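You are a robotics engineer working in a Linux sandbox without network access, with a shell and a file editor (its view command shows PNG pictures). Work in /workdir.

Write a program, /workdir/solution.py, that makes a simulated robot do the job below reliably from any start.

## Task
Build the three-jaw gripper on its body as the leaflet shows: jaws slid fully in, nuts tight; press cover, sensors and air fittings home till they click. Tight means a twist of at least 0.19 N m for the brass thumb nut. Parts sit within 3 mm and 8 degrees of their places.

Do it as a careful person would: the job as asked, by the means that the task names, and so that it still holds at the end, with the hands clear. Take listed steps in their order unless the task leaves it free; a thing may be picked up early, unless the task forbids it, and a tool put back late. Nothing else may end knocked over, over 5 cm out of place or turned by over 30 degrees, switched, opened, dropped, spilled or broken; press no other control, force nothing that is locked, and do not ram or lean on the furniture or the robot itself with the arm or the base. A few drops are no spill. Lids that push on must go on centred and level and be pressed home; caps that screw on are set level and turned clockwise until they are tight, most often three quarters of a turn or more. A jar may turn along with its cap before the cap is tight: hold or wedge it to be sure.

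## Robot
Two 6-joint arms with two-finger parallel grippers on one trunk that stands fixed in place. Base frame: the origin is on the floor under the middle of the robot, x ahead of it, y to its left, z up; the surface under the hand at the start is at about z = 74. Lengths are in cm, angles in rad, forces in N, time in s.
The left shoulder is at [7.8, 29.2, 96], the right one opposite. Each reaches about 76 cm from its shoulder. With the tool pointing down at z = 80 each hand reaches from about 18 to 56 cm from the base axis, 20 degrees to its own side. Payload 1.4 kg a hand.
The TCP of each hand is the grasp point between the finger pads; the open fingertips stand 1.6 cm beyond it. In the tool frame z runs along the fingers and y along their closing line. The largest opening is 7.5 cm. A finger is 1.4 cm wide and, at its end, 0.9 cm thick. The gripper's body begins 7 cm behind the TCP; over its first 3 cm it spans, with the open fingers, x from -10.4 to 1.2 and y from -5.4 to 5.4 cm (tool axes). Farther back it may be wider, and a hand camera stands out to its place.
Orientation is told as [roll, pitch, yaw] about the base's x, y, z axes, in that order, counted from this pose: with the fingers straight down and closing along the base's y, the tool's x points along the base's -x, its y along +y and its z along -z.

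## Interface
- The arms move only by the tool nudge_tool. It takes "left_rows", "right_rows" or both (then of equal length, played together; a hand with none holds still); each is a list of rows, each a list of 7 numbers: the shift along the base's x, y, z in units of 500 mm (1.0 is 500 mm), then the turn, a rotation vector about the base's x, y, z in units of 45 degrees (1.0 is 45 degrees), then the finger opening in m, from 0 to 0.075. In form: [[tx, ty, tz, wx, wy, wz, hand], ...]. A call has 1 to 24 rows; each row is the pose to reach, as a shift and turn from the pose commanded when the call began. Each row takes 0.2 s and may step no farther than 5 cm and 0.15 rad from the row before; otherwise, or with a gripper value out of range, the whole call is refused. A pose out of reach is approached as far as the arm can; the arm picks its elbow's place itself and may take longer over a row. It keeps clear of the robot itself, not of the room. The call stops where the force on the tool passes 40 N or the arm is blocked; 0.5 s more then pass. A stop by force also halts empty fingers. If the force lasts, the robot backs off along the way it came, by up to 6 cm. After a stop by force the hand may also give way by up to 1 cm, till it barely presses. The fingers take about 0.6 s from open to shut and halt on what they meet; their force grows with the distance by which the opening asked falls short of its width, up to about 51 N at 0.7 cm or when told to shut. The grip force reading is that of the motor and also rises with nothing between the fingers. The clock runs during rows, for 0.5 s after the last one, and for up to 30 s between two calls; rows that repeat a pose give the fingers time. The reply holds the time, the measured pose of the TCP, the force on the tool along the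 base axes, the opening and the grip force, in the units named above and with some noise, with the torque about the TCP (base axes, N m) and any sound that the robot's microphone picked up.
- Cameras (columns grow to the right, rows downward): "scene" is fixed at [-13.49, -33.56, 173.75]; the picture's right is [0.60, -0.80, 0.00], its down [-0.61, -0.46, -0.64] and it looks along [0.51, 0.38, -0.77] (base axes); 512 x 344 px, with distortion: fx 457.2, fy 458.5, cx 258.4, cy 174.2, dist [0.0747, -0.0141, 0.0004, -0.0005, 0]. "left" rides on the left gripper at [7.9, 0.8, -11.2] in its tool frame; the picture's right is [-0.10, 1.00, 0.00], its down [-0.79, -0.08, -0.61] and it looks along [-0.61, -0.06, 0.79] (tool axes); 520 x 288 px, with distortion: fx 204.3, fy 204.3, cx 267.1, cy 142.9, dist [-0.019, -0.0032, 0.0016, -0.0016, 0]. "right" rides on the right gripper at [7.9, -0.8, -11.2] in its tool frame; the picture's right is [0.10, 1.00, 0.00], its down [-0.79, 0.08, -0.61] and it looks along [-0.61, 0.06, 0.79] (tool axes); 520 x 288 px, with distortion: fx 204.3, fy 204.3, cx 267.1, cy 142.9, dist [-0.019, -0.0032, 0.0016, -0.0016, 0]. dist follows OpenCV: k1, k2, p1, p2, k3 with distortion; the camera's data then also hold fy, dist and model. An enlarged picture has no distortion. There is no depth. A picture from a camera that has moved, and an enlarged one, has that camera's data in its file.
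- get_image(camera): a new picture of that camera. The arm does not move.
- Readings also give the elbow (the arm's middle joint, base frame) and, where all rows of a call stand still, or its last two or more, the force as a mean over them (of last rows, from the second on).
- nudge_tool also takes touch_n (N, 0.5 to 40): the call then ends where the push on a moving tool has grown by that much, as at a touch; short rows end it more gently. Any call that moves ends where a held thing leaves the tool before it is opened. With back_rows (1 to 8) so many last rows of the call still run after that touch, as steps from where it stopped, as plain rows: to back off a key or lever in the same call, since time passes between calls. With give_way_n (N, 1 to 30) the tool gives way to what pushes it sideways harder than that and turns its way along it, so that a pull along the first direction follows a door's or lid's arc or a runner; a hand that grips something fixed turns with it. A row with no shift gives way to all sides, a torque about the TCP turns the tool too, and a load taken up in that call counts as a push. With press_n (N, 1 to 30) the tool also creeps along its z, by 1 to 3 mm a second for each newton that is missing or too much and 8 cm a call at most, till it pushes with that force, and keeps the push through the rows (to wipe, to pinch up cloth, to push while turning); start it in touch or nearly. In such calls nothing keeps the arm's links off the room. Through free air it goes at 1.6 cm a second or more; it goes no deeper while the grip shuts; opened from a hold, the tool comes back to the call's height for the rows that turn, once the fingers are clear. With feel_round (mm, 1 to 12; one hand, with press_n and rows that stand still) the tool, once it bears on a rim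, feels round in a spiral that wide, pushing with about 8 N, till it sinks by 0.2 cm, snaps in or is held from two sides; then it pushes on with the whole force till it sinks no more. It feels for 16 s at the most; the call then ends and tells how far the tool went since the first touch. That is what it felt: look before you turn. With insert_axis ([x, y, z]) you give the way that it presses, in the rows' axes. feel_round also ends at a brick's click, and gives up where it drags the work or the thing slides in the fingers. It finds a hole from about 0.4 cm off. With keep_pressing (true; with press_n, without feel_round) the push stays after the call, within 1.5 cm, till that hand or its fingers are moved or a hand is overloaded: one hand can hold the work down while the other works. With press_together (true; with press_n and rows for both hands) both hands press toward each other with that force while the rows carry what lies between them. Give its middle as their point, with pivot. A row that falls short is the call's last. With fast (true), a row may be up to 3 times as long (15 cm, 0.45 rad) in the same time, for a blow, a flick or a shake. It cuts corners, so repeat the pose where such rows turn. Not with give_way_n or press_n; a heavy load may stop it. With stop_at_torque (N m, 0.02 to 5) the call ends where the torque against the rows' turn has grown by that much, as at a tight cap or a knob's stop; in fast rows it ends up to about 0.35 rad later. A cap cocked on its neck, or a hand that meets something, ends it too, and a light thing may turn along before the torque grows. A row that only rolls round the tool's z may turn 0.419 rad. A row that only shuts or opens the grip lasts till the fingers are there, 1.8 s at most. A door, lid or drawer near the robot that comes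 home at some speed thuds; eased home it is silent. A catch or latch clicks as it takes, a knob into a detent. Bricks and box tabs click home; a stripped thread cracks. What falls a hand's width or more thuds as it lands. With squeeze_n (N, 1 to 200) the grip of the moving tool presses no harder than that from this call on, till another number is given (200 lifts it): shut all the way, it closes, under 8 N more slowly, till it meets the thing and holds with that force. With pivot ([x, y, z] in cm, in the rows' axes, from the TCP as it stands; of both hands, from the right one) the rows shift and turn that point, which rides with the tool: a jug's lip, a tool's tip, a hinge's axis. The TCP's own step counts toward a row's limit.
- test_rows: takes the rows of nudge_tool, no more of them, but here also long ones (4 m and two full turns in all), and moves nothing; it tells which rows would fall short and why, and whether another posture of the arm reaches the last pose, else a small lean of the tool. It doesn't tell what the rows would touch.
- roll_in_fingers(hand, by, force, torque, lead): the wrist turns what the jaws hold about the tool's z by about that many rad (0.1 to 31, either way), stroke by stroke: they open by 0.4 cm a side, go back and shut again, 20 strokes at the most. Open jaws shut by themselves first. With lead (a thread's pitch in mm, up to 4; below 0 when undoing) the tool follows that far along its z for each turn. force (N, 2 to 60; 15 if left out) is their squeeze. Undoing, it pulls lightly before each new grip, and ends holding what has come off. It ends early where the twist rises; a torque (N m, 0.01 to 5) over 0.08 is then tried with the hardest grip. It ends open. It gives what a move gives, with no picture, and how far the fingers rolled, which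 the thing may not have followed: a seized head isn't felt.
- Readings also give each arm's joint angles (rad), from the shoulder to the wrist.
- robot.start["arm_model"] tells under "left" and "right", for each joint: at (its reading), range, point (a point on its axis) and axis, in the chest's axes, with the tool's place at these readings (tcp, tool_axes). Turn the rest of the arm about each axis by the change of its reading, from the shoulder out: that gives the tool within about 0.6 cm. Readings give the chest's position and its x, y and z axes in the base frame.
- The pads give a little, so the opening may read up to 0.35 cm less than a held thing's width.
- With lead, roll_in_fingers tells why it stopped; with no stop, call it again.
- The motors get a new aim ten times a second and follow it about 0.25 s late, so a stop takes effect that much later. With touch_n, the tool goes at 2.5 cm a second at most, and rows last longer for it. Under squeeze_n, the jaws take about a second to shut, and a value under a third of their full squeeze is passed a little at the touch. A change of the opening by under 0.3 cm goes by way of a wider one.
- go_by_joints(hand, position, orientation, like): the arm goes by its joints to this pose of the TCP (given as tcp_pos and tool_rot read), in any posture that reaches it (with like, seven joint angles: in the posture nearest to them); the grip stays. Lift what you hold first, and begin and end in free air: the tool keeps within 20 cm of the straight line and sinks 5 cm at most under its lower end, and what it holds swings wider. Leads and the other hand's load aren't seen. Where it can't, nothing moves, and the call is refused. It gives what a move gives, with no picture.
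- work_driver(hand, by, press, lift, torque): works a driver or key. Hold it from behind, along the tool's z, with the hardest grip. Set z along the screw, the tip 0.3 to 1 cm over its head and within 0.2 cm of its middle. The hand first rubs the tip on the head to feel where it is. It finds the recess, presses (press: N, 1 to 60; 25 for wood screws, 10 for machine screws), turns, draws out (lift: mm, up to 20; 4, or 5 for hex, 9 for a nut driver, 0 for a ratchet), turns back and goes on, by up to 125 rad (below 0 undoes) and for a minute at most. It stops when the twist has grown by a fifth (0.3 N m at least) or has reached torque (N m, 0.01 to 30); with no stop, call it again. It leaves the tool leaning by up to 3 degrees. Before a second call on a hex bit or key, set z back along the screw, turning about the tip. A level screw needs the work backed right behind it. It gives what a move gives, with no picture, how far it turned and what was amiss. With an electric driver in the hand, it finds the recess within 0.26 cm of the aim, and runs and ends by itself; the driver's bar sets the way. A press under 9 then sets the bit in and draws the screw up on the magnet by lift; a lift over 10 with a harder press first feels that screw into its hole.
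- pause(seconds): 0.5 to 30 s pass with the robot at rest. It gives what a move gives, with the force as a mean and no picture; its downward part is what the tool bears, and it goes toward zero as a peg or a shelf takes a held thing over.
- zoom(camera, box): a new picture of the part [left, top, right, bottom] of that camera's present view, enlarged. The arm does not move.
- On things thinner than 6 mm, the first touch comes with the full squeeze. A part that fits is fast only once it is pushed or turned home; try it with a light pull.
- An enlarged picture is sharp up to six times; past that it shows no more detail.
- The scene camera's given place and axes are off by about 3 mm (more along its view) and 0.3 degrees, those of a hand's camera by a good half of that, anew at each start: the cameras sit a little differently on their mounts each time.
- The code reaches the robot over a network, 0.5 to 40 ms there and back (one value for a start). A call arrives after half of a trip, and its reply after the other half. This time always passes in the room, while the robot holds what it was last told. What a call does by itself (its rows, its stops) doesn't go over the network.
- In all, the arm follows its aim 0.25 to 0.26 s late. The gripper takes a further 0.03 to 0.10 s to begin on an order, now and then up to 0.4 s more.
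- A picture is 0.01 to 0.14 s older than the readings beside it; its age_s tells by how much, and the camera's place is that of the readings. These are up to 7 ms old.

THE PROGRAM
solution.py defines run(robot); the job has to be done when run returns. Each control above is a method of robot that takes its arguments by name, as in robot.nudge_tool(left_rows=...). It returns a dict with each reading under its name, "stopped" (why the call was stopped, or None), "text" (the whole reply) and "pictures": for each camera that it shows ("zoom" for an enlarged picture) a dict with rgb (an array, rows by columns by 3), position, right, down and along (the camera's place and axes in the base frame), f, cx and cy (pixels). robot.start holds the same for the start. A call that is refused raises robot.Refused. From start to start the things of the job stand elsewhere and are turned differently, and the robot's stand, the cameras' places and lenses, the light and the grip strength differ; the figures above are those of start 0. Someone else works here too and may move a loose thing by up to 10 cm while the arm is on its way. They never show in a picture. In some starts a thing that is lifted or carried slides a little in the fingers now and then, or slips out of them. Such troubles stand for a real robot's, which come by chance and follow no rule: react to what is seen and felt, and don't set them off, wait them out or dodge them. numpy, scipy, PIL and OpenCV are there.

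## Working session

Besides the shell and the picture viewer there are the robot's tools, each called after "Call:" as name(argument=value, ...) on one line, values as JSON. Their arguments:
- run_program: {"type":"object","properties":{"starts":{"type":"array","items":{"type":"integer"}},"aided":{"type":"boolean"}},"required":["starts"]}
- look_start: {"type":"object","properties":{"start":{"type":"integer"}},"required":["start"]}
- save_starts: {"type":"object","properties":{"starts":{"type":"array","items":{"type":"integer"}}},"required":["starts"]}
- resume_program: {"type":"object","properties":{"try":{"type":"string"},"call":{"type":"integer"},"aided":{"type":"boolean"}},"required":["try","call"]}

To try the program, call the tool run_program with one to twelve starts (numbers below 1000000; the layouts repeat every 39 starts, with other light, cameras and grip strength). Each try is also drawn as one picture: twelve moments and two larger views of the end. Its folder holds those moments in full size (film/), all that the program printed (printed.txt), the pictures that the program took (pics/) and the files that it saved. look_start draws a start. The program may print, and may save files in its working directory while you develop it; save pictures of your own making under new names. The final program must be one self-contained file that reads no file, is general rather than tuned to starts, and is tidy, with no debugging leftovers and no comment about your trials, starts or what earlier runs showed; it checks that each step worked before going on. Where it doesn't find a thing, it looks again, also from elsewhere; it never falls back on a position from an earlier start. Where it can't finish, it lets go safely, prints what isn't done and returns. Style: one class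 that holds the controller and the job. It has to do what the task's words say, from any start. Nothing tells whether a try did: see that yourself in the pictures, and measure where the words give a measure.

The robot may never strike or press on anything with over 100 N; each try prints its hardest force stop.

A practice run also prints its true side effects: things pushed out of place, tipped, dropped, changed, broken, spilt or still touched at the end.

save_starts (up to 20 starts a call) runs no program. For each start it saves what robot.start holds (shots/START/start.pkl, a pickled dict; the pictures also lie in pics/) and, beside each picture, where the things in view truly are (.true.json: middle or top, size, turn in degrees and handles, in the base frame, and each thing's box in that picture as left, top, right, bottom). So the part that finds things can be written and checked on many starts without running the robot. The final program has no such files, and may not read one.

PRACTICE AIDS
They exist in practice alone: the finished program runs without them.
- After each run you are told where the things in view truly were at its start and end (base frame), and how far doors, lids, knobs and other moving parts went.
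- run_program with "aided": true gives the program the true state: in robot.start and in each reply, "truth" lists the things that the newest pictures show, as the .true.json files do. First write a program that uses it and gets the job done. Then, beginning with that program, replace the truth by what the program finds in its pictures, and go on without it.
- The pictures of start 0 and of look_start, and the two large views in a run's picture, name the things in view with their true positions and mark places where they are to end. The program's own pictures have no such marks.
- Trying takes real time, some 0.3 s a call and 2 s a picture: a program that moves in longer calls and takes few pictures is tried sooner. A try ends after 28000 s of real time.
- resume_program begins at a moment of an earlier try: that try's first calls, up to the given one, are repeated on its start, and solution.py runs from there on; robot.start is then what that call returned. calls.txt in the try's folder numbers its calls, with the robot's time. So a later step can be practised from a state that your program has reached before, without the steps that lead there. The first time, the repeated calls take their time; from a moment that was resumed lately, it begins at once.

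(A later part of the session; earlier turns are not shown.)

```bash
cd /workdir; ls; ls dev runs; wc -l dev/*.py; cat dev/lib.py dev/kin.py dev/jc.py
```

```text
dev
pics
runs
shots
solution.py
start0
tmp
dev:
__pycache__
bodyfit.py
bodyfit2.py
errfit.py
jc.py
kin.py
layouts.py
lib.py
view.py
vis.py

runs:
003_start1
004_start2
005_start2
006_start2
007_start2
008_start2
009_start2
010_start2
011_start2
011_start41
011_start5
012_start2
012_start41
   23 dev/bodyfit.py
   42 dev/bodyfit2.py
   36 dev/errfit.py
   26 dev/jc.py
   38 dev/kin.py
   24 dev/layouts.py
   63 dev/lib.py
    7 dev/view.py
  138 dev/vis.py
  397 total
import numpy as np, cv2, pickle, time
from scipy.spatial.transform import Rotation as Rot
R0=np.diag([-1.,1,-1])
def rpy2R(r): return Rot.from_euler('xyz',r).as_matrix()@R0
def R2rpy(R): return Rot.from_matrix(R@R0).as_euler('xyz')
class Dev:
    def __init__(s,robot):
        s.r=robot; s.last=robot.start; s.log=[]; s.w={'left':.075,'right':.075}; s.n=0
    def pose(s,h): return np.array(s.last[h+'_tcp_pos']), rpy2R(s.last[h+'_tool_rot'])
    def upd(s,r):
        if 'left_tcp_pos' in r: s.last=r
        return r
    def rel(s,h,d,w=(0,0,0),width=None,n=None,**kw):
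        d=np.array(d,float); w=np.array(w,float)
        if width is not None: s.w[h]=width
        N=n or max(1,int(np.ceil(max(np.linalg.norm(d)/4.0,np.linalg.norm(w)/0.14))))
        done=0
        while done<N:
            k=min(24,N-done)
            rows=[list(d*(i+1)/N/50)+list(w*(i+1)/N/(np.pi/4))+[s.w[h]] for i in range(k)]
            r=s.upd(s.r.nudge_tool(**{h+'_rows':rows},**kw)); done+=k
            if r['stopped']: print('STOP',r['stopped']); break
        return r
    def go(s,h,p,rpy=(0,0,0),it=1,**kw):
        R=rpy2R(rpy)
        for i in range(it):
            p0,Rc=s.pose(h)
            r=s.rel(h,np.array(p)-p0,Rot.from_matrix(R@Rc.T).as_rotvec(),**kw)
        return r
    def pic(s,cam,box=None,tag=''):
        r=s.r.get_image(camera=cam) if box is None else s.r.zoom(camera=cam,box=[int(b) for b in box])
        p=dict(list(r['pictures'].values())[0]); p['cam']=cam; p['tag']=tag; p['box']=box
        p['state']={k:v for k,v in s.last.items() if k not in('pictures','text','truth')}
        p['truth']=r.get('truth')
        s.log.append(p); return p
    def save(s,name='log.pkl'):
        pickle.dump({'start':s.r.start,'pics':s.log},open(name,'wb'))
def proj(p,X):
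    X=np.atleast_2d(X)-p['position']
    z=X@p['along']
    return np.stack([p['cx']+p['f']*(X@p['right'])/z,p['cy']+p.get('fy',p['f'])*(X@p['down'])/z],-1)
def sheet(ims,cols,name,scale=1.0,rot=False):
    h=max(i.shape[0] for i in ims); w=max(i.shape[1] for i in ims)
    rows=(len(ims)+cols-1)//cols
    m=np.zeros((rows*h,cols*w,3),np.uint8)
    for k,i in enumerate(ims):
        if rot: i=i[::-1,::-1]
        m[k//cols*h:k//cols*h+i.shape[0],k%cols*w:k%cols*w+i.shape[1]]=i
    if scale!=1: m=cv2.resize(m,None,fx=scale,fy=scale,interpolation=cv2.INTER_AREA if scale<1 else cv2.INTER_CUBIC)
    cv2.imwrite(name,m[...,::-1])
def back(p,uv,z):
    u,v=uv
    d=p['along']+p['right']*(u-p['cx'])/p['f']+p['down']*(v-p['cy'])/p.get('fy',p['f'])
    return p['position']+d*(z-p['position'][2])/d[2]
def zoomat(D,cam,p,X,half,tag=''):
    u,v=proj(p,X)[0]
    W,H=(512,344) if cam=='scene' else (520,288)
    hw=half; hh=half*H/W
    u=np.clip(u,hw,W-hw); v=np.clip(v,hh,H-hh)
    return D.pic(cam,[round(u-hw),round(v-hh),round(u+hw),round(v+hh)],tag)
def toolR(az,pitch):
    """tool turned by az about the vertical, fingers leaning outward by pitch (degrees)"""
    return Rot.from_euler('z',az,degrees=True).as_matrix()@rpy2R([0,-np.radians(pitch),0])
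import numpy as np
from scipy.spatial.transform import Rotation as Rot
def rotv(v): return Rot.from_rotvec(v).as_matrix()
class Arm:
    def __init__(s,start,h):
        m=start['arm_model'][h]; k=[0,1,3,4,5,6]
        C=np.array(start['chest axes']).T; c=np.array(start['chest position'])
        s.at=np.array(m['at'])[k]; s.rng=np.array(m['range'])[k]
        s.pt=np.array(m['point'])[k]@C.T+c; s.ax=np.array(m['axis'])[k]@C.T; s.ax/=np.linalg.norm(s.ax,axis=1)[:,None]
        s.p=C@np.array(m['tcp'])+c; s.R=C@np.array(m['tool_axes']).T
        u,_,vt=np.linalg.svd(s.R); s.R=u@vt
    def fk(s,q,full=False):
        R=np.eye(3); t=np.zeros(3); P=[];A=[]
        for i in range(6):
            P.append(R@s.pt[i]+t); A.append(R@s.ax[i])
            Ri=rotv(s.ax[i]*(q[i]-s.at[i])); t=t+R@(s.pt[i]-Ri@s.pt[i]); R=R@Ri
        if full: return R@s.p+t,R@s.R,np.array(P),np.array(A)
        return R@s.p+t,R@s.R
LO=np.array([-2.58,-1.536,0.30,-1.536,0.035,-2.059]); HI=np.array([3.0,2.059,3.054,1.536,3.107,2.059])
def ik(h,p,R):
    """p (N,3), R (N,3,3) -> q (N,6), margin (N,) ; left-arm sign convention for roll"""
    p=np.atleast_2d(p); R=R.reshape(-1,3,3)
    sg=1 if h=='left' else -1
    W=p-R[:,:,2]*16.63-R[:,:,0]*4.4-np.array([6,30*sg,96.02])
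    az=np.arctan2(W[:,1],W[:,0]); c,s=np.cos(az),np.sin(az)
    def loc(v): return np.stack([c*v[:,0]+s*v[:,1],-s*v[:,0]+c*v[:,1],v[:,2]],1)
    z=loc(R[:,:,2]); x=loc(R[:,:,0]); W=loc(W)
    lean=np.arcsin(np.clip(z[:,1],-1,1)); pit=np.arctan2(-z[:,0],-z[:,2])
    a5=np.stack([np.cos(pit),0*pit,-np.sin(pit)],1)
    roll=np.arctan2(np.einsum('ij,ij->i',np.cross(-a5,x),-z),np.einsum('ij,ij->i',-a5,x))
    u=W[:,0]+7.4*np.sin(pit)-2; v=W[:,2]+7.4*np.cos(pit)
    L1,L2=26.4,np.hypot(24.5,6); b=np.arctan2(24.5,6)
    d=np.hypot(u,v); ce=(d*d-L1*L1-L2*L2)/(2*L1*L2)
    e=np.arccos(np.clip(ce,-1,1))
    q1=np.arctan2(u,v)-np.arctan2(L2*np.sin(e),L1+L2*np.cos(e))
    q3=e-b+np.pi/2; q4=pit-q1-(q3-np.pi/2)+np.pi/2
    q=np.stack([-sg*az,q1,q3,q4,np.pi/2+sg*lean,sg*roll],1)
    return q,np.minimum(q-LO,HI-q).min(1),L1+L2-d
from lib import *
from kin import *
from vis import pose,inv,twist,apply
np.set_printoptions(precision=4,suppress=True,linewidth=190)
class JC:
    def __init__(s,D,h):
        s.D=D; s.h=h; s.arm=Arm(D.r.start,h); s.cp,s.cR=D.pose(h); s.rec=[]
        s.qc=s.q()
    def q(s):
        L=s.D.last; h=s.h; q0=np.array(L[h+'_joint angles'])[[0,1,3,4,5,6]]; q=q0.copy()
        p,R=s.D.pose(h); el=np.array(L[h+'_elbow'])
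        tp,tR,P,A=s.arm.fk(q,True)
        J=np.cross(A,tp-P).T; Je=np.cross(A,P[2]-P).T*[1,1,0,0,0,0]
        M=np.vstack([J/.012,A.T/.0006,np.eye(6)/.0006]); r=np.r_[(p-tp)/.012,Rot.from_matrix(R@tR.T).as_rotvec()/.0006,np.zeros(6)]
        return q+np.linalg.lstsq(M,r,rcond=None)[0]
    def play(s,qs,**kw):
        rows=[]
        for q in qs:
            p,R=s.arm.fk(q); rows.append(list((p-s.cp)/50)+list(Rot.from_matrix(R@s.cR.T).as_rotvec()/(np.pi/4))+[s.D.w[s.h]])
        r=s.D.upd(s.D.r.nudge_tool(**{s.h+'_rows':rows},**kw))
        if r['stopped']: print('STOP',r['stopped'])
        s.cp,s.cR=p,R; s.qc=np.array(qs[-1]); s.rec.append((np.array(qs),s.q(),r[s.h+'_ft_force'],r['t']))
        return r
    def goto(s,q):
        p,R=s.arm.fk(q); n=int(max(np.linalg.norm(p-s.cp)/3.5,np.abs(q-s.qc).max()/.1,Rot.from_matrix(R@s.cR.T).magnitude()/.11))+1
        s.play([s.qc+(q-s.qc)*(i+1)/n for i in range(n)])
```

```bash
cd /workdir; cat dev/vis.py dev/bodyfit.py dev/bodyfit2.py dev/errfit.py dev/view.py
```

```text
import numpy as np, cv2
from types import SimpleNamespace as Rec
from scipy.spatial.transform import Rotation as Rot
def pose(p=(0,0,0),w=(0,0,0)):
    T=np.eye(4); T[:3,:3]=Rot.from_rotvec(np.array(w,float)).as_matrix(); T[:3,3]=p; return T
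def apply(T,X): return np.asarray(X,float)@T[:3,:3].T+T[:3,3]
def inv(T):
    I=np.eye(4); I[:3,:3]=T[:3,:3].T; I[:3,3]=-T[:3,:3].T@T[:3,3]; return I
def twist(T): return np.r_[T[:3,3],Rot.from_matrix(T[:3,:3]).as_rotvec()]
def loft(rings,tube=False):
    rings=np.asarray(rings,float); a,b=rings.shape[:2]
    i,j=np.meshgrid(np.arange(a if tube else a-1),np.arange(b),indexing='ij')
    p,q,r,s=[(ii%a*b+jj%b).ravel() for ii,jj in((i,j),(i,j+1),(i+1,j+1),(i+1,j))]
    T=[np.c_[p,q,r],np.c_[p,r,s]]
    if not tube:
        k=np.arange(1,b-1); T+=[np.c_[0*k,k+1,k],np.c_[0*k,k,k+1]+(a-1)*b]
    V,T=rings.reshape(-1,3),np.vstack(T)
    if np.linalg.det(V[T]).sum()<0: T=T[:,::-1]
    return V,T
def lathe(profile,at=(0,0,0),n=32,tube=False):
    a=np.arange(n)*2*np.pi/n
    return loft(np.array([np.c_[r*np.cos(a),r*np.sin(a),0*a+z] for r,z in profile])+at,tube)
def box(x0,x1,y0,y1,z0,z1):
    return loft([[(x0,y0,z),(x1,y0,z),(x1,y1,z),(x0,y1,z)] for z in(z0,z1)])
def sector(r0,r1,gap,z0,z1,k,n=12):
    def arc(r,z):
        a=np.linspace(np.arcsin(gap/r),2*np.pi/3-np.arcsin(gap/r),n)+k*2*np.pi/3
        return np.c_[r*np.cos(a),r*np.sin(a),0*a+z]
    return loft(np.stack([arc(r0,z0),arc(r1,z0),arc(r1,z1),arc(r0,z1)],1))
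def verts(solids): return np.vstack([v for v,_ in solids])
def mesh(solids):
    off=np.cumsum([0]+[len(v) for v,_ in solids])
    V=verts(solids); T=np.vstack([t+o for (_,t),o in zip(solids,off)])
    N=np.cross(V[T[:,1]]-V[T[:,0]],V[T[:,2]]-V[T[:,0]]); N/=np.linalg.norm(N,axis=1)[:,None]+1e-12
    E=np.sort(np.vstack([T[:,[0,1]],T[:,[1,2]],T[:,[2,0]]]),1); F=np.tile(np.arange(len(T)),3)
    o=np.lexsort(E.T); E,F=E[o][::2],F[o].reshape(-1,2)
    bend=(N[F[:,0]]*N[F[:,1]]).sum(1)
    k=bend<0.99999
    return Rec(V=V,T=T,N=N,E=E[k],F=F[k],crease=bend[k]<0.9,solid=np.searchsorted(off,E[k,0],'right')-1)
def view(p):
    T=np.eye(4); T[:3,:3]=np.array([p['right'],p['down'],p['along']]).T; T[:3,3]=p['position']
    u,_,vt=np.linalg.svd(T[:3,:3]); T[:3,:3]=u@vt
    K=np.array([[p['f'],0,p['cx']],[0,p.get('fy',p['f']),p['cy']],[0,0,1.]])
    rgb=p['rgb']
    if 'dist' in p: rgb=cv2.undistort(rgb,K,np.array(p['dist'],float))
    return Rec(T=T,K=K,rgb=rgb,img=rgb.astype(np.float32))
def pix(K,X): return X[...,:2]/X[...,2:]*K[[0,1],[0,1]]+K[:2,2]
def facing(m,T):
    V=apply(T,m.V)
    return V,((m.N@T[:3,:3].T)*V[m.T[:,0]]).sum(1)<0
def hidden(X,tris,tol=0.04):
    """which camera-frame points lie behind one of the triangles"""
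    out=np.zeros(len(X),bool)
    if not len(tris) or not len(X): return out
    det=np.linalg.det(tris); tris=tris[np.abs(det)>1e-7]
    W=np.linalg.inv(tris).astype(np.float32)
    Y=(X*(1-tol/np.linalg.norm(X,axis=1))[:,None]).astype(np.float32)
    a,b,c=[Y@W[:,:,i].T for i in range(3)]
    return ((a>0)&(b>0)&(c>0)&(a+b+c>1)).any(1)
def front_tris(items):
    out=[np.zeros((0,3,3))]
    for m,T in items:
        V,f=facing(m,T); out.append(V[m.T[f]])
    return np.vstack(out)
def samples(m,T,v,tris,step=5,rim_only=False):
    V,f=facing(m,T); f0,f1=f[m.F[:,0]],f[m.F[:,1]]
    e=np.flatnonzero(((f0!=f1)|(m.crease&f0&f1&(not rim_only)))&(V[m.E,2].min(1)>1))
    ends=pix(v.K,V[m.E[e]]); L=np.minimum(np.linalg.norm(ends[:,1]-ends[:,0],axis=1),1500)
    cum=np.cumsum(L); s=np.arange(step/2,cum[-1],step) if len(e) else np.zeros(0)
    k=np.searchsorted(cum,s); t=(1-(cum[k]-s)/L[k])[:,None]; e=e[k]
    X=V[m.E[e,0]]*(1-t)+V[m.E[e,1]]*t; uv=pix(v.K,X)
    d=(ends[k,1]-ends[k,0]); d/=np.linalg.norm(d,axis=1)[:,None]
    h,w=v.img.shape[:2]
    ok=(uv[:,0]>3)&(uv[:,0]<w-4)&(uv[:,1]>3)&(uv[:,1]<h-4)
    ok[ok]=~hidden(X[ok],tris)
    return Rec(e=e[ok],t=t[ok],uv=uv[ok],n=np.c_[-d[ok,1],d[ok,0]],X=(m.V[m.E[e,0]]*(1-t)+m.V[m.E[e,1]]*t)[ok],rim=(f0!=f1)[e[ok]])
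def search(v,s,reach,spread=None):
    """offset along the normal of the edge nearest and strongest, with its strength"""
    r=np.arange(-reach-1,reach+1.01,0.5); tn=np.c_[s.n[:,1],-s.n[:,0]]
    prof=0
    for a in(-1.5,0,1.5):
        P=((s.uv+a*tn)[:,None]+r[None,:,None]*s.n[:,None]).astype(np.float32)
        prof=prof+cv2.remap(v.img,P[...,0],P[...,1],cv2.INTER_CUBIC,borderMode=cv2.BORDER_REPLICATE)/3
    g=np.linalg.norm(prof[:,2:]-prof[:,:-2],axis=2); r=r[1:-1]
    a,b,c=g[:,:-2],g[:,1:-1],g[:,2:]
    score=np.where((b>=a)&(b>c),b/(b+25),0)*np.exp(-0.5*(r[1:-1]/(spread or reach*0.6))**2)
    k=score.argmax(1); i=np.arange(len(k)); a,b,c=a[i,k],b[i,k],c[i,k]
    off=r[1:-1][k]+0.25*(a-c)/np.minimum(a-2*b+c,-1e-6)
    w=np.where(score[i,k]>0,b*b/(b*b+12**2),0)
    return np.where(w>0,off,0),w
def jac(K,T,s):
    X=apply(T,s.X); g=np.c_[s.n*K[[0,1],[0,1]],-(s.n*(pix(K,X)-K[:2,2])).sum(1)]/X[:,2:]
    g=g@T[:3,:3]
    return np.c_[g,np.cross(s.X,g)]
def track(v,m,T,reaches=(16,10,6,4,3,2),others=(),sig=(2,2,2,.1,.1,.1),step=5):
    T0=T.copy(); P=np.diag(1/np.array(sig,float)**2)
    for reach in reaches:
        s=samples(m,T,v,front_tris([(m,T),*others]),step)
        if len(s.e)<8: return T,0,None
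        off,w=search(v,s,reach); aim=s.uv+off[:,None]*s.n; c=max(reach*0.3,0.5)
        for _ in range(4):
            r=((aim-pix(v.K,apply(T,s.X)))*s.n).sum(1); J=jac(v.K,T,s); ww=w/(1+(r/c)**2)**2/(c*c*4)
            H=(J.T*ww)@J
            d=np.linalg.solve(H+P,J.T@(ww*r)-P@twist(inv(T0)@T)); T=T@pose(d[:3],d[3:])
    return T,float((w*(np.abs(r)<1)).mean()),H
def draw(v,items,scale=2,others=()):
    im=cv2.resize(v.rgb,None,fx=scale,fy=scale,interpolation=cv2.INTER_CUBIC)
    tris=front_tris([*items,*others])
    for m,T in items:
        for u in samples(m,T,v,tris,2.0).uv:
            x,y=np.round((u+.5)*scale-.5).astype(int); im[y,x]=(255,0,255); im[y,min(x+1,im.shape[1]-1)]=(255,255,0)
    return im
def edge_maps(v,shrink):
    """edge strength of a shrunk picture for eight directions of the normal"""
    im=cv2.GaussianBlur(cv2.resize(v.img,None,fx=1/shrink,fy=1/shrink,interpolation=cv2.INTER_AREA),(0,0),0.7)
    gx,gy=cv2.Sobel(im,cv2.CV_32F,1,0,scale=.25),cv2.Sobel(im,cv2.CV_32F,0,1,scale=.25)
    xx,xy,yy=(gx*gx).sum(2),(gx*gy).sum(2),(gy*gy).sum(2)
    e=xx+yy; ang=0.5*np.arctan2(2*xy,xx-yy); e=e/(e+18**2)
    return np.array([e*np.cos(ang-k*np.pi/8)**8 for k in range(8)],np.float32)
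def shifts(maps,shrink,uv,n,reach):
    """mean edge strength under the outline for each shift of it in the picture"""
    r=int(reach/shrink); pad=np.pad(maps,((0,0),(r,r+1),(r,r+1)),constant_values=0.08)
    k=np.round(np.arctan2(n[:,1],n[:,0])/(np.pi/8)).astype(int)%8
    x,y=np.round((uv+.5)/shrink-.5).astype(int).T
    acc=np.zeros((2*r+1,2*r+1),np.float32)
    for kk,xx,yy in zip(k,x,y): acc+=pad[kk,yy:yy+2*r+1,xx:xx+2*r+1]
    return acc/max(len(k),1),r
def coarse(v,m,T,reach,others=(),shrink=3,turns=(0,),scales=(1,),top=3):
    s=samples(m,T,v,front_tris([(m,T),*others]),6); maps=edge_maps(v,shrink); out=[]
    c=apply(T,s.X).mean(0); d=c/np.linalg.norm(c); h,w=v.img.shape[:2]
    for a in turns:
      for sc in scales:
        T1=pose(c*(sc-1))@pose(w=d*a)@T; uv=pix(v.K,apply(T1,s.X)); ok=(uv[:,0]>0)&(uv[:,0]<w-2)&(uv[:,1]>0)&(uv[:,1]<h-2)
        acc,r=shifts(maps,shrink,uv[ok],s.n[ok],reach)
        y,x=np.unravel_index(acc.argmax(),acc.shape)
        e=np.linalg.solve(v.K,np.r_[pix(v.K,c)+(np.array([x,y])-r)*shrink,1])
        out.append((acc.max(),pose((e*c[2]-c)*sc)@T1))
    out.sort(key=lambda o:-o[0]); return out[:top]
import sys; sys.path.insert(0,'/workdir/dev')
from lib import *; from vis import *
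np.set_printoptions(precision=3,suppress=True,linewidth=170)
P0=dict(px0=-9.7,px1=6.9,py=7.2,pz=.8,R=5.8,zl=4.2,rb=2.1,zb=1.4,Rs=5.1,ri=2.3,g0=1.15,g1=.8,zm=4.85,zt=5.5,mx0=-9.4,mx1=-6.0,my=5.2,mz=3.2,qx=-7.8,q1=1.3,q2=3.9,rr=1.05,rh=.5)
def body(P):
    P=Rec(**P)
    S=[box(P.px0,P.px1,-P.py,P.py,0,P.pz),lathe([(P.R,P.pz),(P.R,P.zl),(P.rb,P.zl),(P.rb,P.zb)],n=48),box(P.mx0,P.mx1,-P.my,P.my,P.pz,P.mz)]
    for k in range(3): S+=[sector(P.ri,P.Rs,P.g0,P.zl,P.zm,k),sector(P.ri,P.Rs,P.g1,P.zm,P.zt,k)]
    for y in(-P.q2,-P.q1,P.q1,P.q2): S.append(lathe([(P.rr,P.mz),(P.rr,P.mz+.01),(P.rh,P.mz+.01),(P.rh,P.mz)],(P.qx,y,0),tube=True))
    return S
def blobs(v):
    hsv=cv2.cvtColor(v.rgb,cv2.COLOR_RGB2HSV); out=[]
    for name,mask in(('o',(hsv[...,0]>4)&(hsv[...,0]<15)&(hsv[...,1]>150)),('b',(hsv[...,0]>100)&(hsv[...,0]<120)&(hsv[...,1]>110))):
        n,l,st,c=cv2.connectedComponentsWithStats(mask.astype(np.uint8))
        out+=[(name,c[i],st[i,4]) for i in range(1,n) if st[i,4]>30]
    return out
if __name__=='__main__':
    L=pickle.load(open('runs/009_start2/log.pkl','rb'))['pics']
    m=mesh(body(P0)); B=pose((48.5,10.25,74))
    ims=[]
    for p in [L[0]]+L[2::2]:
        v=view(p); ims.append(draw(v,[(m,inv(v.T)@B)],1))
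    sheet(ims[:15],3,'tmp/m.png')
from bodyfit import *
import time
def bundle(build,P,views,Ts,free,reach,fixed_pose=(),others=None,skip=None):
    m=mesh(build(P)); D=[]
    V0=verts(build(P))
    for k in free:
        Q=dict(P); Q[k]+=1e-3; D.append((verts(build(Q))-V0)/1e-3)
    n=len(free); H=np.zeros((n+6*len(views),)*2); g=np.zeros(len(H)); rs=[]
    for i,(v,T) in enumerate(zip(views,Ts)):
        s=samples(m,T,v,front_tris([(m,T)]+(others[i] if others else [])),3); off,w=search(v,s,reach)
        J=jac(v.K,T,s); Jp=np.stack([((d[m.E[s.e,0]]*(1-s.t)+d[m.E[s.e,1]]*s.t)*J[:,:3]).sum(1) for d in D],1)
        c=max(.6,reach*.3); w=w/(1+(off/c)**2)**2
        idx=np.r_[np.arange(n),n+6*i+np.arange(6)]; JJ=np.c_[Jp,J]
        H[np.ix_(idx,idx)]+=(JJ.T*w)@JJ; g[idx]+=JJ.T@(w*off); rs.append((np.abs(off)<1).mean())
        lam=np.array([30,30,30,3000,3000,3000.])
        if i in fixed_pose: lam=np.array([1,1,1,1e9,1e9,1])
        H[idx[n:],idx[n:]]+=lam
    H[np.arange(n),np.arange(n)]+=30
    d=np.linalg.solve(H,g)*1.5
    P=dict(P)
    for k,x in zip(free,d): P[k]+=x
    return P,[T@pose(d[n+6*i:n+6*i+3],d[n+6*i+3:n+6*i+6]) for i,T in enumerate(Ts)],np.array(rs)
if __name__=='__main__':
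    L=pickle.load(open('runs/009_start2/log.pkl','rb'))['pics']
    P=dict(P0); P.update(py=6.9,R=5.65,my=5.3,zl=4.4,zm=5.05,zt=5.7)
    B=pose((48.5,10.25,74))
    views=[view(p) for p in [L[0]]+L[2::2]]
    for rnd in range(2):
        m=mesh(body(P)); Ts=[]
        for v in views:
            t=time.time()
            c=coarse(v,m,inv(v.T)@B,70,turns=(-.08,-.04,0,.04,.08),scales=(.95,1,1.05))
            r=[track(v,m,T,(10,7,5,3,2),sig=(1,1,1,.05,.05,.05)) for _,T in c]
            T,q,_=max(r,key=lambda x:x[1]); Ts.append(T); print(round(c[0][0],2),[round(x[1],2) for x in r],round(time.time()-t,2))
        free=[k for k in P if k not in('q2','pz')]
        for reach in (8,8,6,6,5,5,4,4,3,3,2,2,2,2):
            P,Ts,rs=bundle(body,P,views,Ts,free,reach)
        print({k:round(float(x),3) for k,x in P.items()},rs)
    m=mesh(body(P))
    sheet([draw(v,[(m,T)],1) for v,T in zip(views,Ts)][:15],3,'tmp/m.png')
    pickle.dump((P,Ts),open('tmp/body.pkl','wb'))
    for v,T in zip(views,Ts): print(twist(v.T@T))
from bodyfit import *
from kin import Arm
from scipy.optimize import least_squares
D=pickle.load(open('runs/009_start2/log.pkl','rb')); L=D['pics']
P,Ts=pickle.load(open('tmp/body.pkl','rb'))
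pics=L[2::2]; Ts=Ts[1:]
arms={h:Arm(D['start'],h) for h in('left','right')}
data=[]
for p,T in zip(pics,Ts):
    h=p['cam']; q=np.array(p['state'][h+'_joint angles'])[[0,1,3,4,5,6]]
    tp,R,Pj,Aj=arms[h].fk(q,True)
    data.append(Rec(h=h,q=q,P=Pj,A=Aj,C=view(p).T,T=T,tp=tp,R=R))
data=[d for d in data if d.h=='left']
def grav(d):
    ms=[(1.2,(d.P[1]+d.P[2])/2,1),(1.0,(d.P[2]+d.P[3])/2,2),(.5,d.P[3]*.5+d.P[4]*.5,3),(.4,d.P[5],4),(.8,d.P[5]+d.R[:,2]*6,5)]
    return np.array([sum(m*9.81*np.cross(c-d.P[j],[0,0,-1])@d.A[j]/100 for m,c,k in ms if k>=j) for j in range(6)])
def run(nx,fn,name):
    def res(x):
        out=[]
        B=pose((x[0],x[1],74),(0,0,x[2]))
        for d in data:
            dq,M,Wd=fn(x[3:],d); C=d.C.copy()
            for j in range(5,-1,-1): C=pose(d.P[j])@pose(w=d.A[j]*dq[j])@pose(-d.P[j])@C
            e=twist(inv(B@pose((0,0,5)))@Wd@C@M@d.T@pose((0,0,5)))
            out.append(e*[1,1,1,10,10,10])
        return np.r_[np.ravel(out),x[3:]*.1,(x[:3]-[48.9,10.1,0])*[.1,.1,2]]
    r=least_squares(res,np.r_[48.9,10.1,0,np.zeros(nx)])
    e=r.fun[:6*len(data)].reshape(-1,6)
    print(name,r.x,'\n rms',np.sqrt((e**2).mean(0)))
    return e
I=np.eye(4)
run(6,lambda x,d:(x,I,I),'offsets')
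print(run(12,lambda x,d:(x[:6],pose(x[6:9],x[9:12]),I),'offsets+mount'))
print(run(17,lambda x,d:(x[:6]+np.r_[0,x[12:17]]*grav(d),pose(x[6:9],x[9:12]),I),'offsets+mount+sag'))
print(run(18,lambda x,d:(x[:6]+x[12:18]*(d.q-[0,.6,1.5,.8,1.57,0]),pose(x[6:9],x[9:12]),I),'offsets+mount+gain'))
for d in data: print(d.q,grav(d))
import sys,glob; sys.path.insert(0,'/workdir/dev')
from lib import *
d=sorted(glob.glob('/workdir/runs/*'))[-1] if sys.argv[1]=='last' else glob.glob('/workdir/runs/'+sys.argv[1]+'*')[0]
L=pickle.load(open(d+'/log.pkl','rb'))['pics']
idx=eval(sys.argv[2]); cols=int(sys.argv[3]); sc=float(sys.argv[4]) if len(sys.argv)>4 else 1
sheet([L[i]['rgb'] for i in idx if i<len(L)],cols,'/workdir/tmp/m.png',sc,rot=len(sys.argv)>5)
print(d,len(L))
```

View /workdir/start0/pics/000_scene.png

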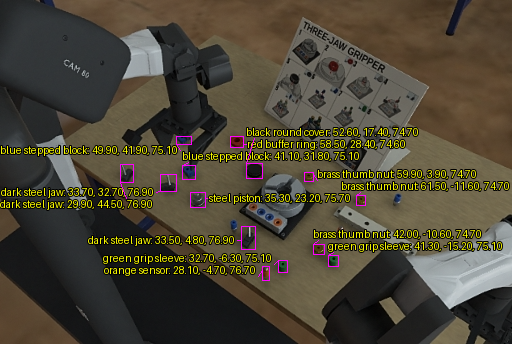

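```bash
cd /workdir; python3 - <<'E'
import pickle,glob
for r in ['004','005','006','007','008','009','010']:
    try:
        L=pickle.load(open(glob.glob('runs/'+r+'*')[0]+'/log.pkl','rb'))['pics']
        print(r,len(L),[(i,p['cam'],p['tag']) for i,p in enumerate(L)])
    except Exception as e: print(r,e)
E
python3 dev/view.py 008 "range(0,12)" 3 1
```

```text
004 [Errno 2] No such file or directory: 'runs/004_start2/log.pkl'
005 [Errno 2] No such file or directory: 'runs/005_start2/log.pkl'
006 20 [(0, 'left', ''), (1, 'left', ''), (2, 'left', ''), (3, 'left', ''), (4, 'left', ''), (5, 'left', ''), (6, 'left', ''), (7, 'left', ''), (8, 'left', ''), (9, 'left', ''), (10, 'left', ''), (11, 'left', ''), (12, 'left', ''), (13, 'left', ''), (14, 'left', ''), (15, 'left', ''), (16, 'left', ''), (17, 'left', ''), (18, 'left', ''), (19, 'left', '')]
007 11 [(0, 'left', ''), (1, 'left', ''), (2, 'left', ''), (3, 'left', ''), (4, 'left', ''), (5, 'left', ''), (6, 'left', ''), (7, 'left', ''), (8, 'left', ''), (9, 'left', ''), (10, 'left', '')]
008 56 [(0, 'scene', 'red buffer ring'), (1, 'scene', 'steel piston'), (2, 'scene', 'dark steel jaw'), (3, 'scene', 'blue stepped block'), (4, 'scene', 'green grip sleeve'), (5, 'scene', 'black round cover'), (6, 'scene', 'brass thumb nut'), (7, 'scene', 'orange sensor'), (8, 'left', 'red buffer ring'), (9, 'left', 'red buffer ring'), (10, 'left', 'red buffer ring'), (11, 'left', 'red buffer ring'), (12, 'left', 'red buffer ring'), (13, 'left', 'red buffer ring'), (14, 'left', 'dark steel jaw'), (15, 'left', 'dark steel jaw'), (16, 'left', 'dark steel jaw'), (17, 'left', 'dark steel jaw'), (18, 'left', 'dark steel jaw'), (19, 'left', 'dark steel jaw'), (20, 'left', 'blue stepped block'), (21, 'left', 'blue stepped block'), (22, 'left',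 'blue stepped block'), (23, 'left', 'blue stepped block'), (24, 'left', 'blue stepped block'), (25, 'left', 'blue stepped block'), (26, 'left', 'black round cover'), (27, 'left', 'black round cover'), (28, 'left', 'black round cover'), (29, 'left', 'black round cover'), (30, 'left', 'black round cover'), (31, 'left', 'black round cover'), (32, 'left', 'brass thumb nut'), (33, 'left', 'brass thumb nut'), (34, 'left', 'brass thumb nut'), (35, 'left', 'brass thumb nut'), (36, 'left', 'brass thumb nut'), (37, 'left', 'brass thumb nut'), (38, 'left', 'green grip sleeve'), (39, 'left', 'green grip sleeve'), (40, 'left', 'green grip sleeve'), (41, 'left', 'green grip sleeve'), (42, 'left', 'green grip sleeve'), (43, 'left', 'green grip sleeve'), (44, 'left', 'steel piston'), (45, 'left', 'steel piston'), (46, 'left', 'steel piston'), (47, 'left', 'steel piston'), (48, 'left', 'steel piston'), (49, 'left', 'steel piston'), (50, 'left', 'orange sensor'), (51, 'left', 'orange sensor'), (52, 'left', 'orange sensor'), (53, 'left', 'orange sensor'), (54, 'left', 'orange sensor'), (55, 'left', 'orange sensor')]
009 31 [(0, 'scene', 'body'), (1, 'left', 'body'), (2, 'left', 'body'), (3, 'left', 'body'), (4, 'left', 'body'), (5, 'left', 'body'), (6, 'left', 'body'), (7, 'left', 'body'), (8, 'left', 'body'), (9, 'left', 'body'), (10, 'left', 'body'), (11, 'left', 'body'), (12, 'left', 'body'), (13, 'left', 'body'), (14, 'left', 'body'), (15, 'left', 'body'), (16, 'left', 'body'), (17, 'left', 'body'), (18, 'left', 'body'), (19, 'left', 'body'), (20, 'left', 'body'), (21, 'left', 'body'), (22, 'left', 'body'), (23, 'right', 'body'), (24, 'right', 'body'), (25, 'right', 'body'), (26, 'right', 'body'), (27, 'right', 'body'), (28, 'right', 'body'), (29, 'right', 'body'), (30, 'right', 'body')]
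010 9 [(0, 'left', 'fingers'), (1, 'left', 'fingers'), (2, 'left', 'fingers'), (3, 'left', 'fingers'), (4, 'left', 'fingers'), (5, 'right', ''), (6, 'right', ''), (7, 'right', ''), (8, 'right', '')]
/workdir/runs/008_start2 56
```

View /workdir/tmp/m.png

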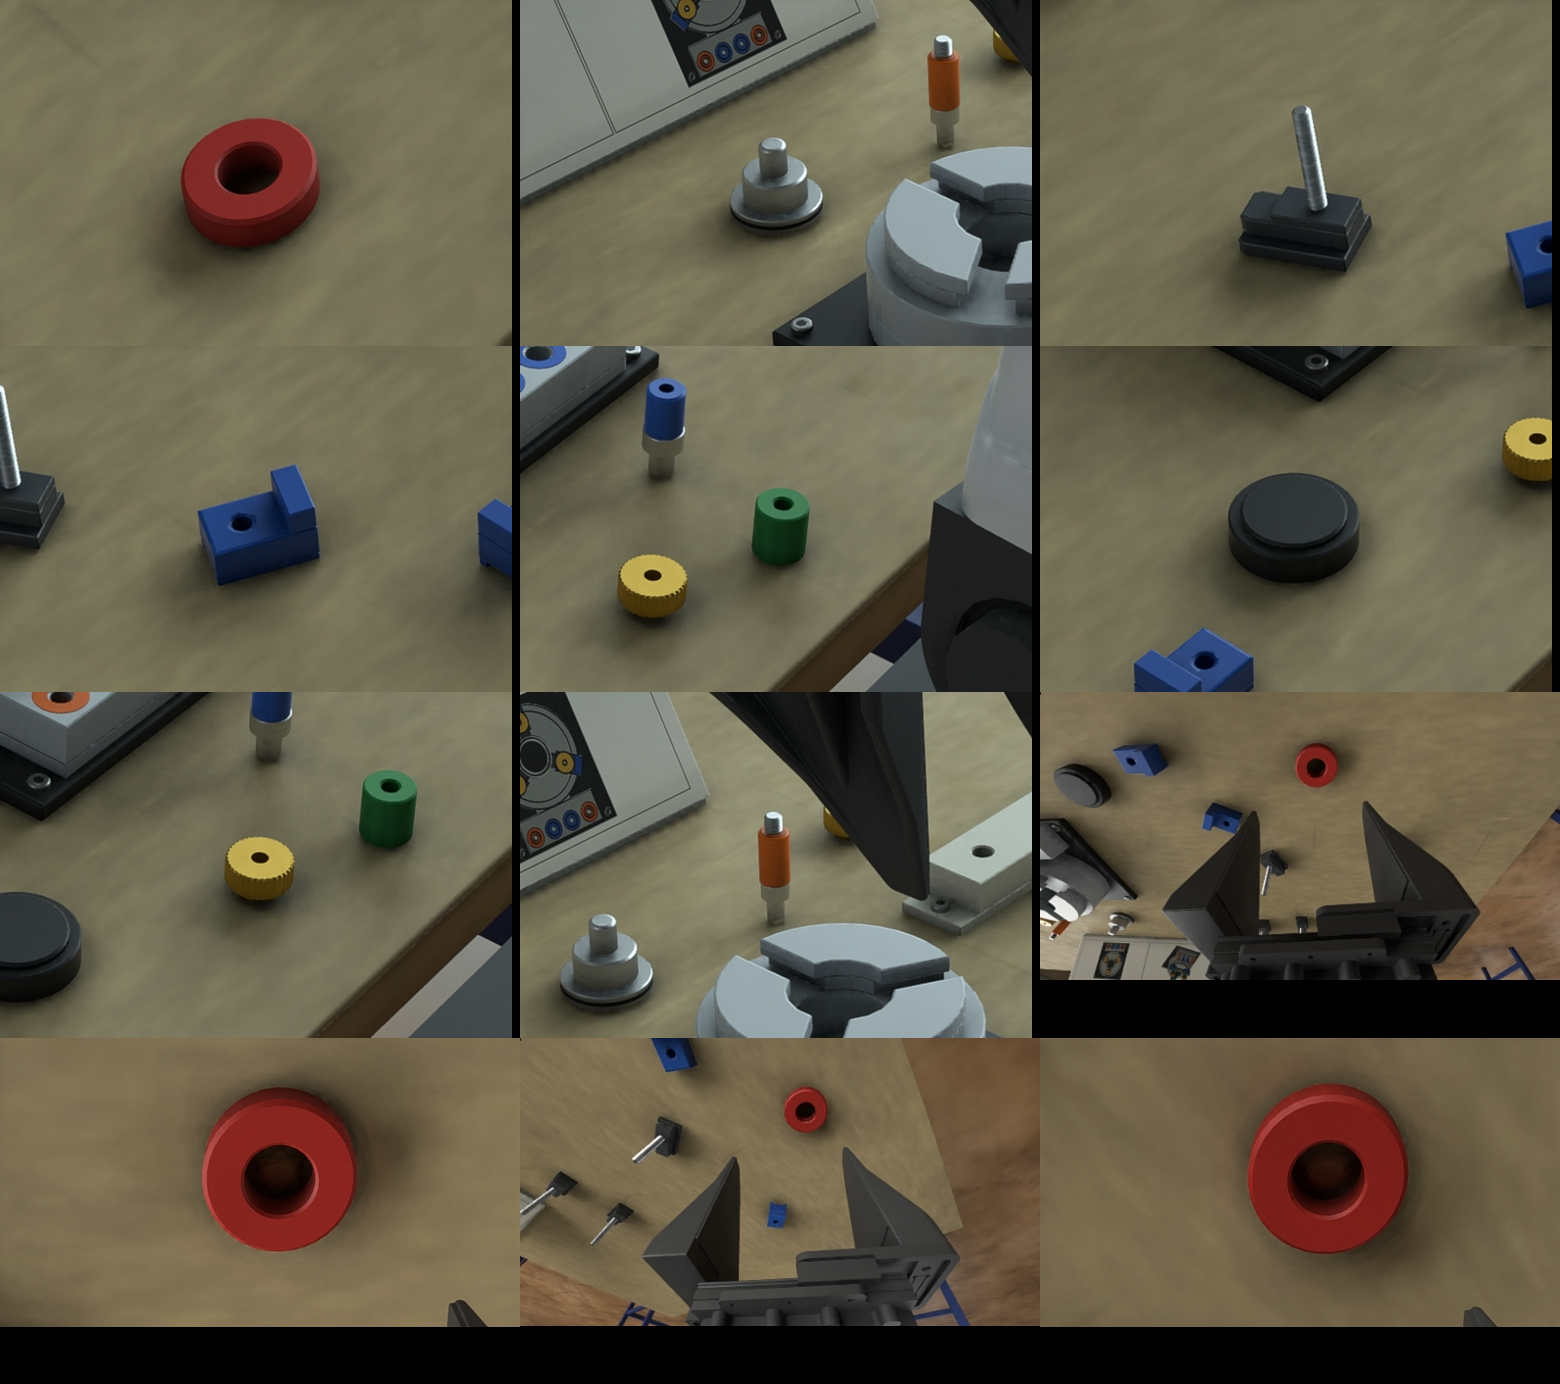

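```bash
cd /workdir; python3 dev/view.py 008 "range(15,56,2)" 3 1 r; cp tmp/m.png tmp/m1.png; python3 dev/view.py 010 "range(0,9)" 3 1
```

```text
/workdir/runs/008_start2 56
/workdir/runs/010_start2 9
```

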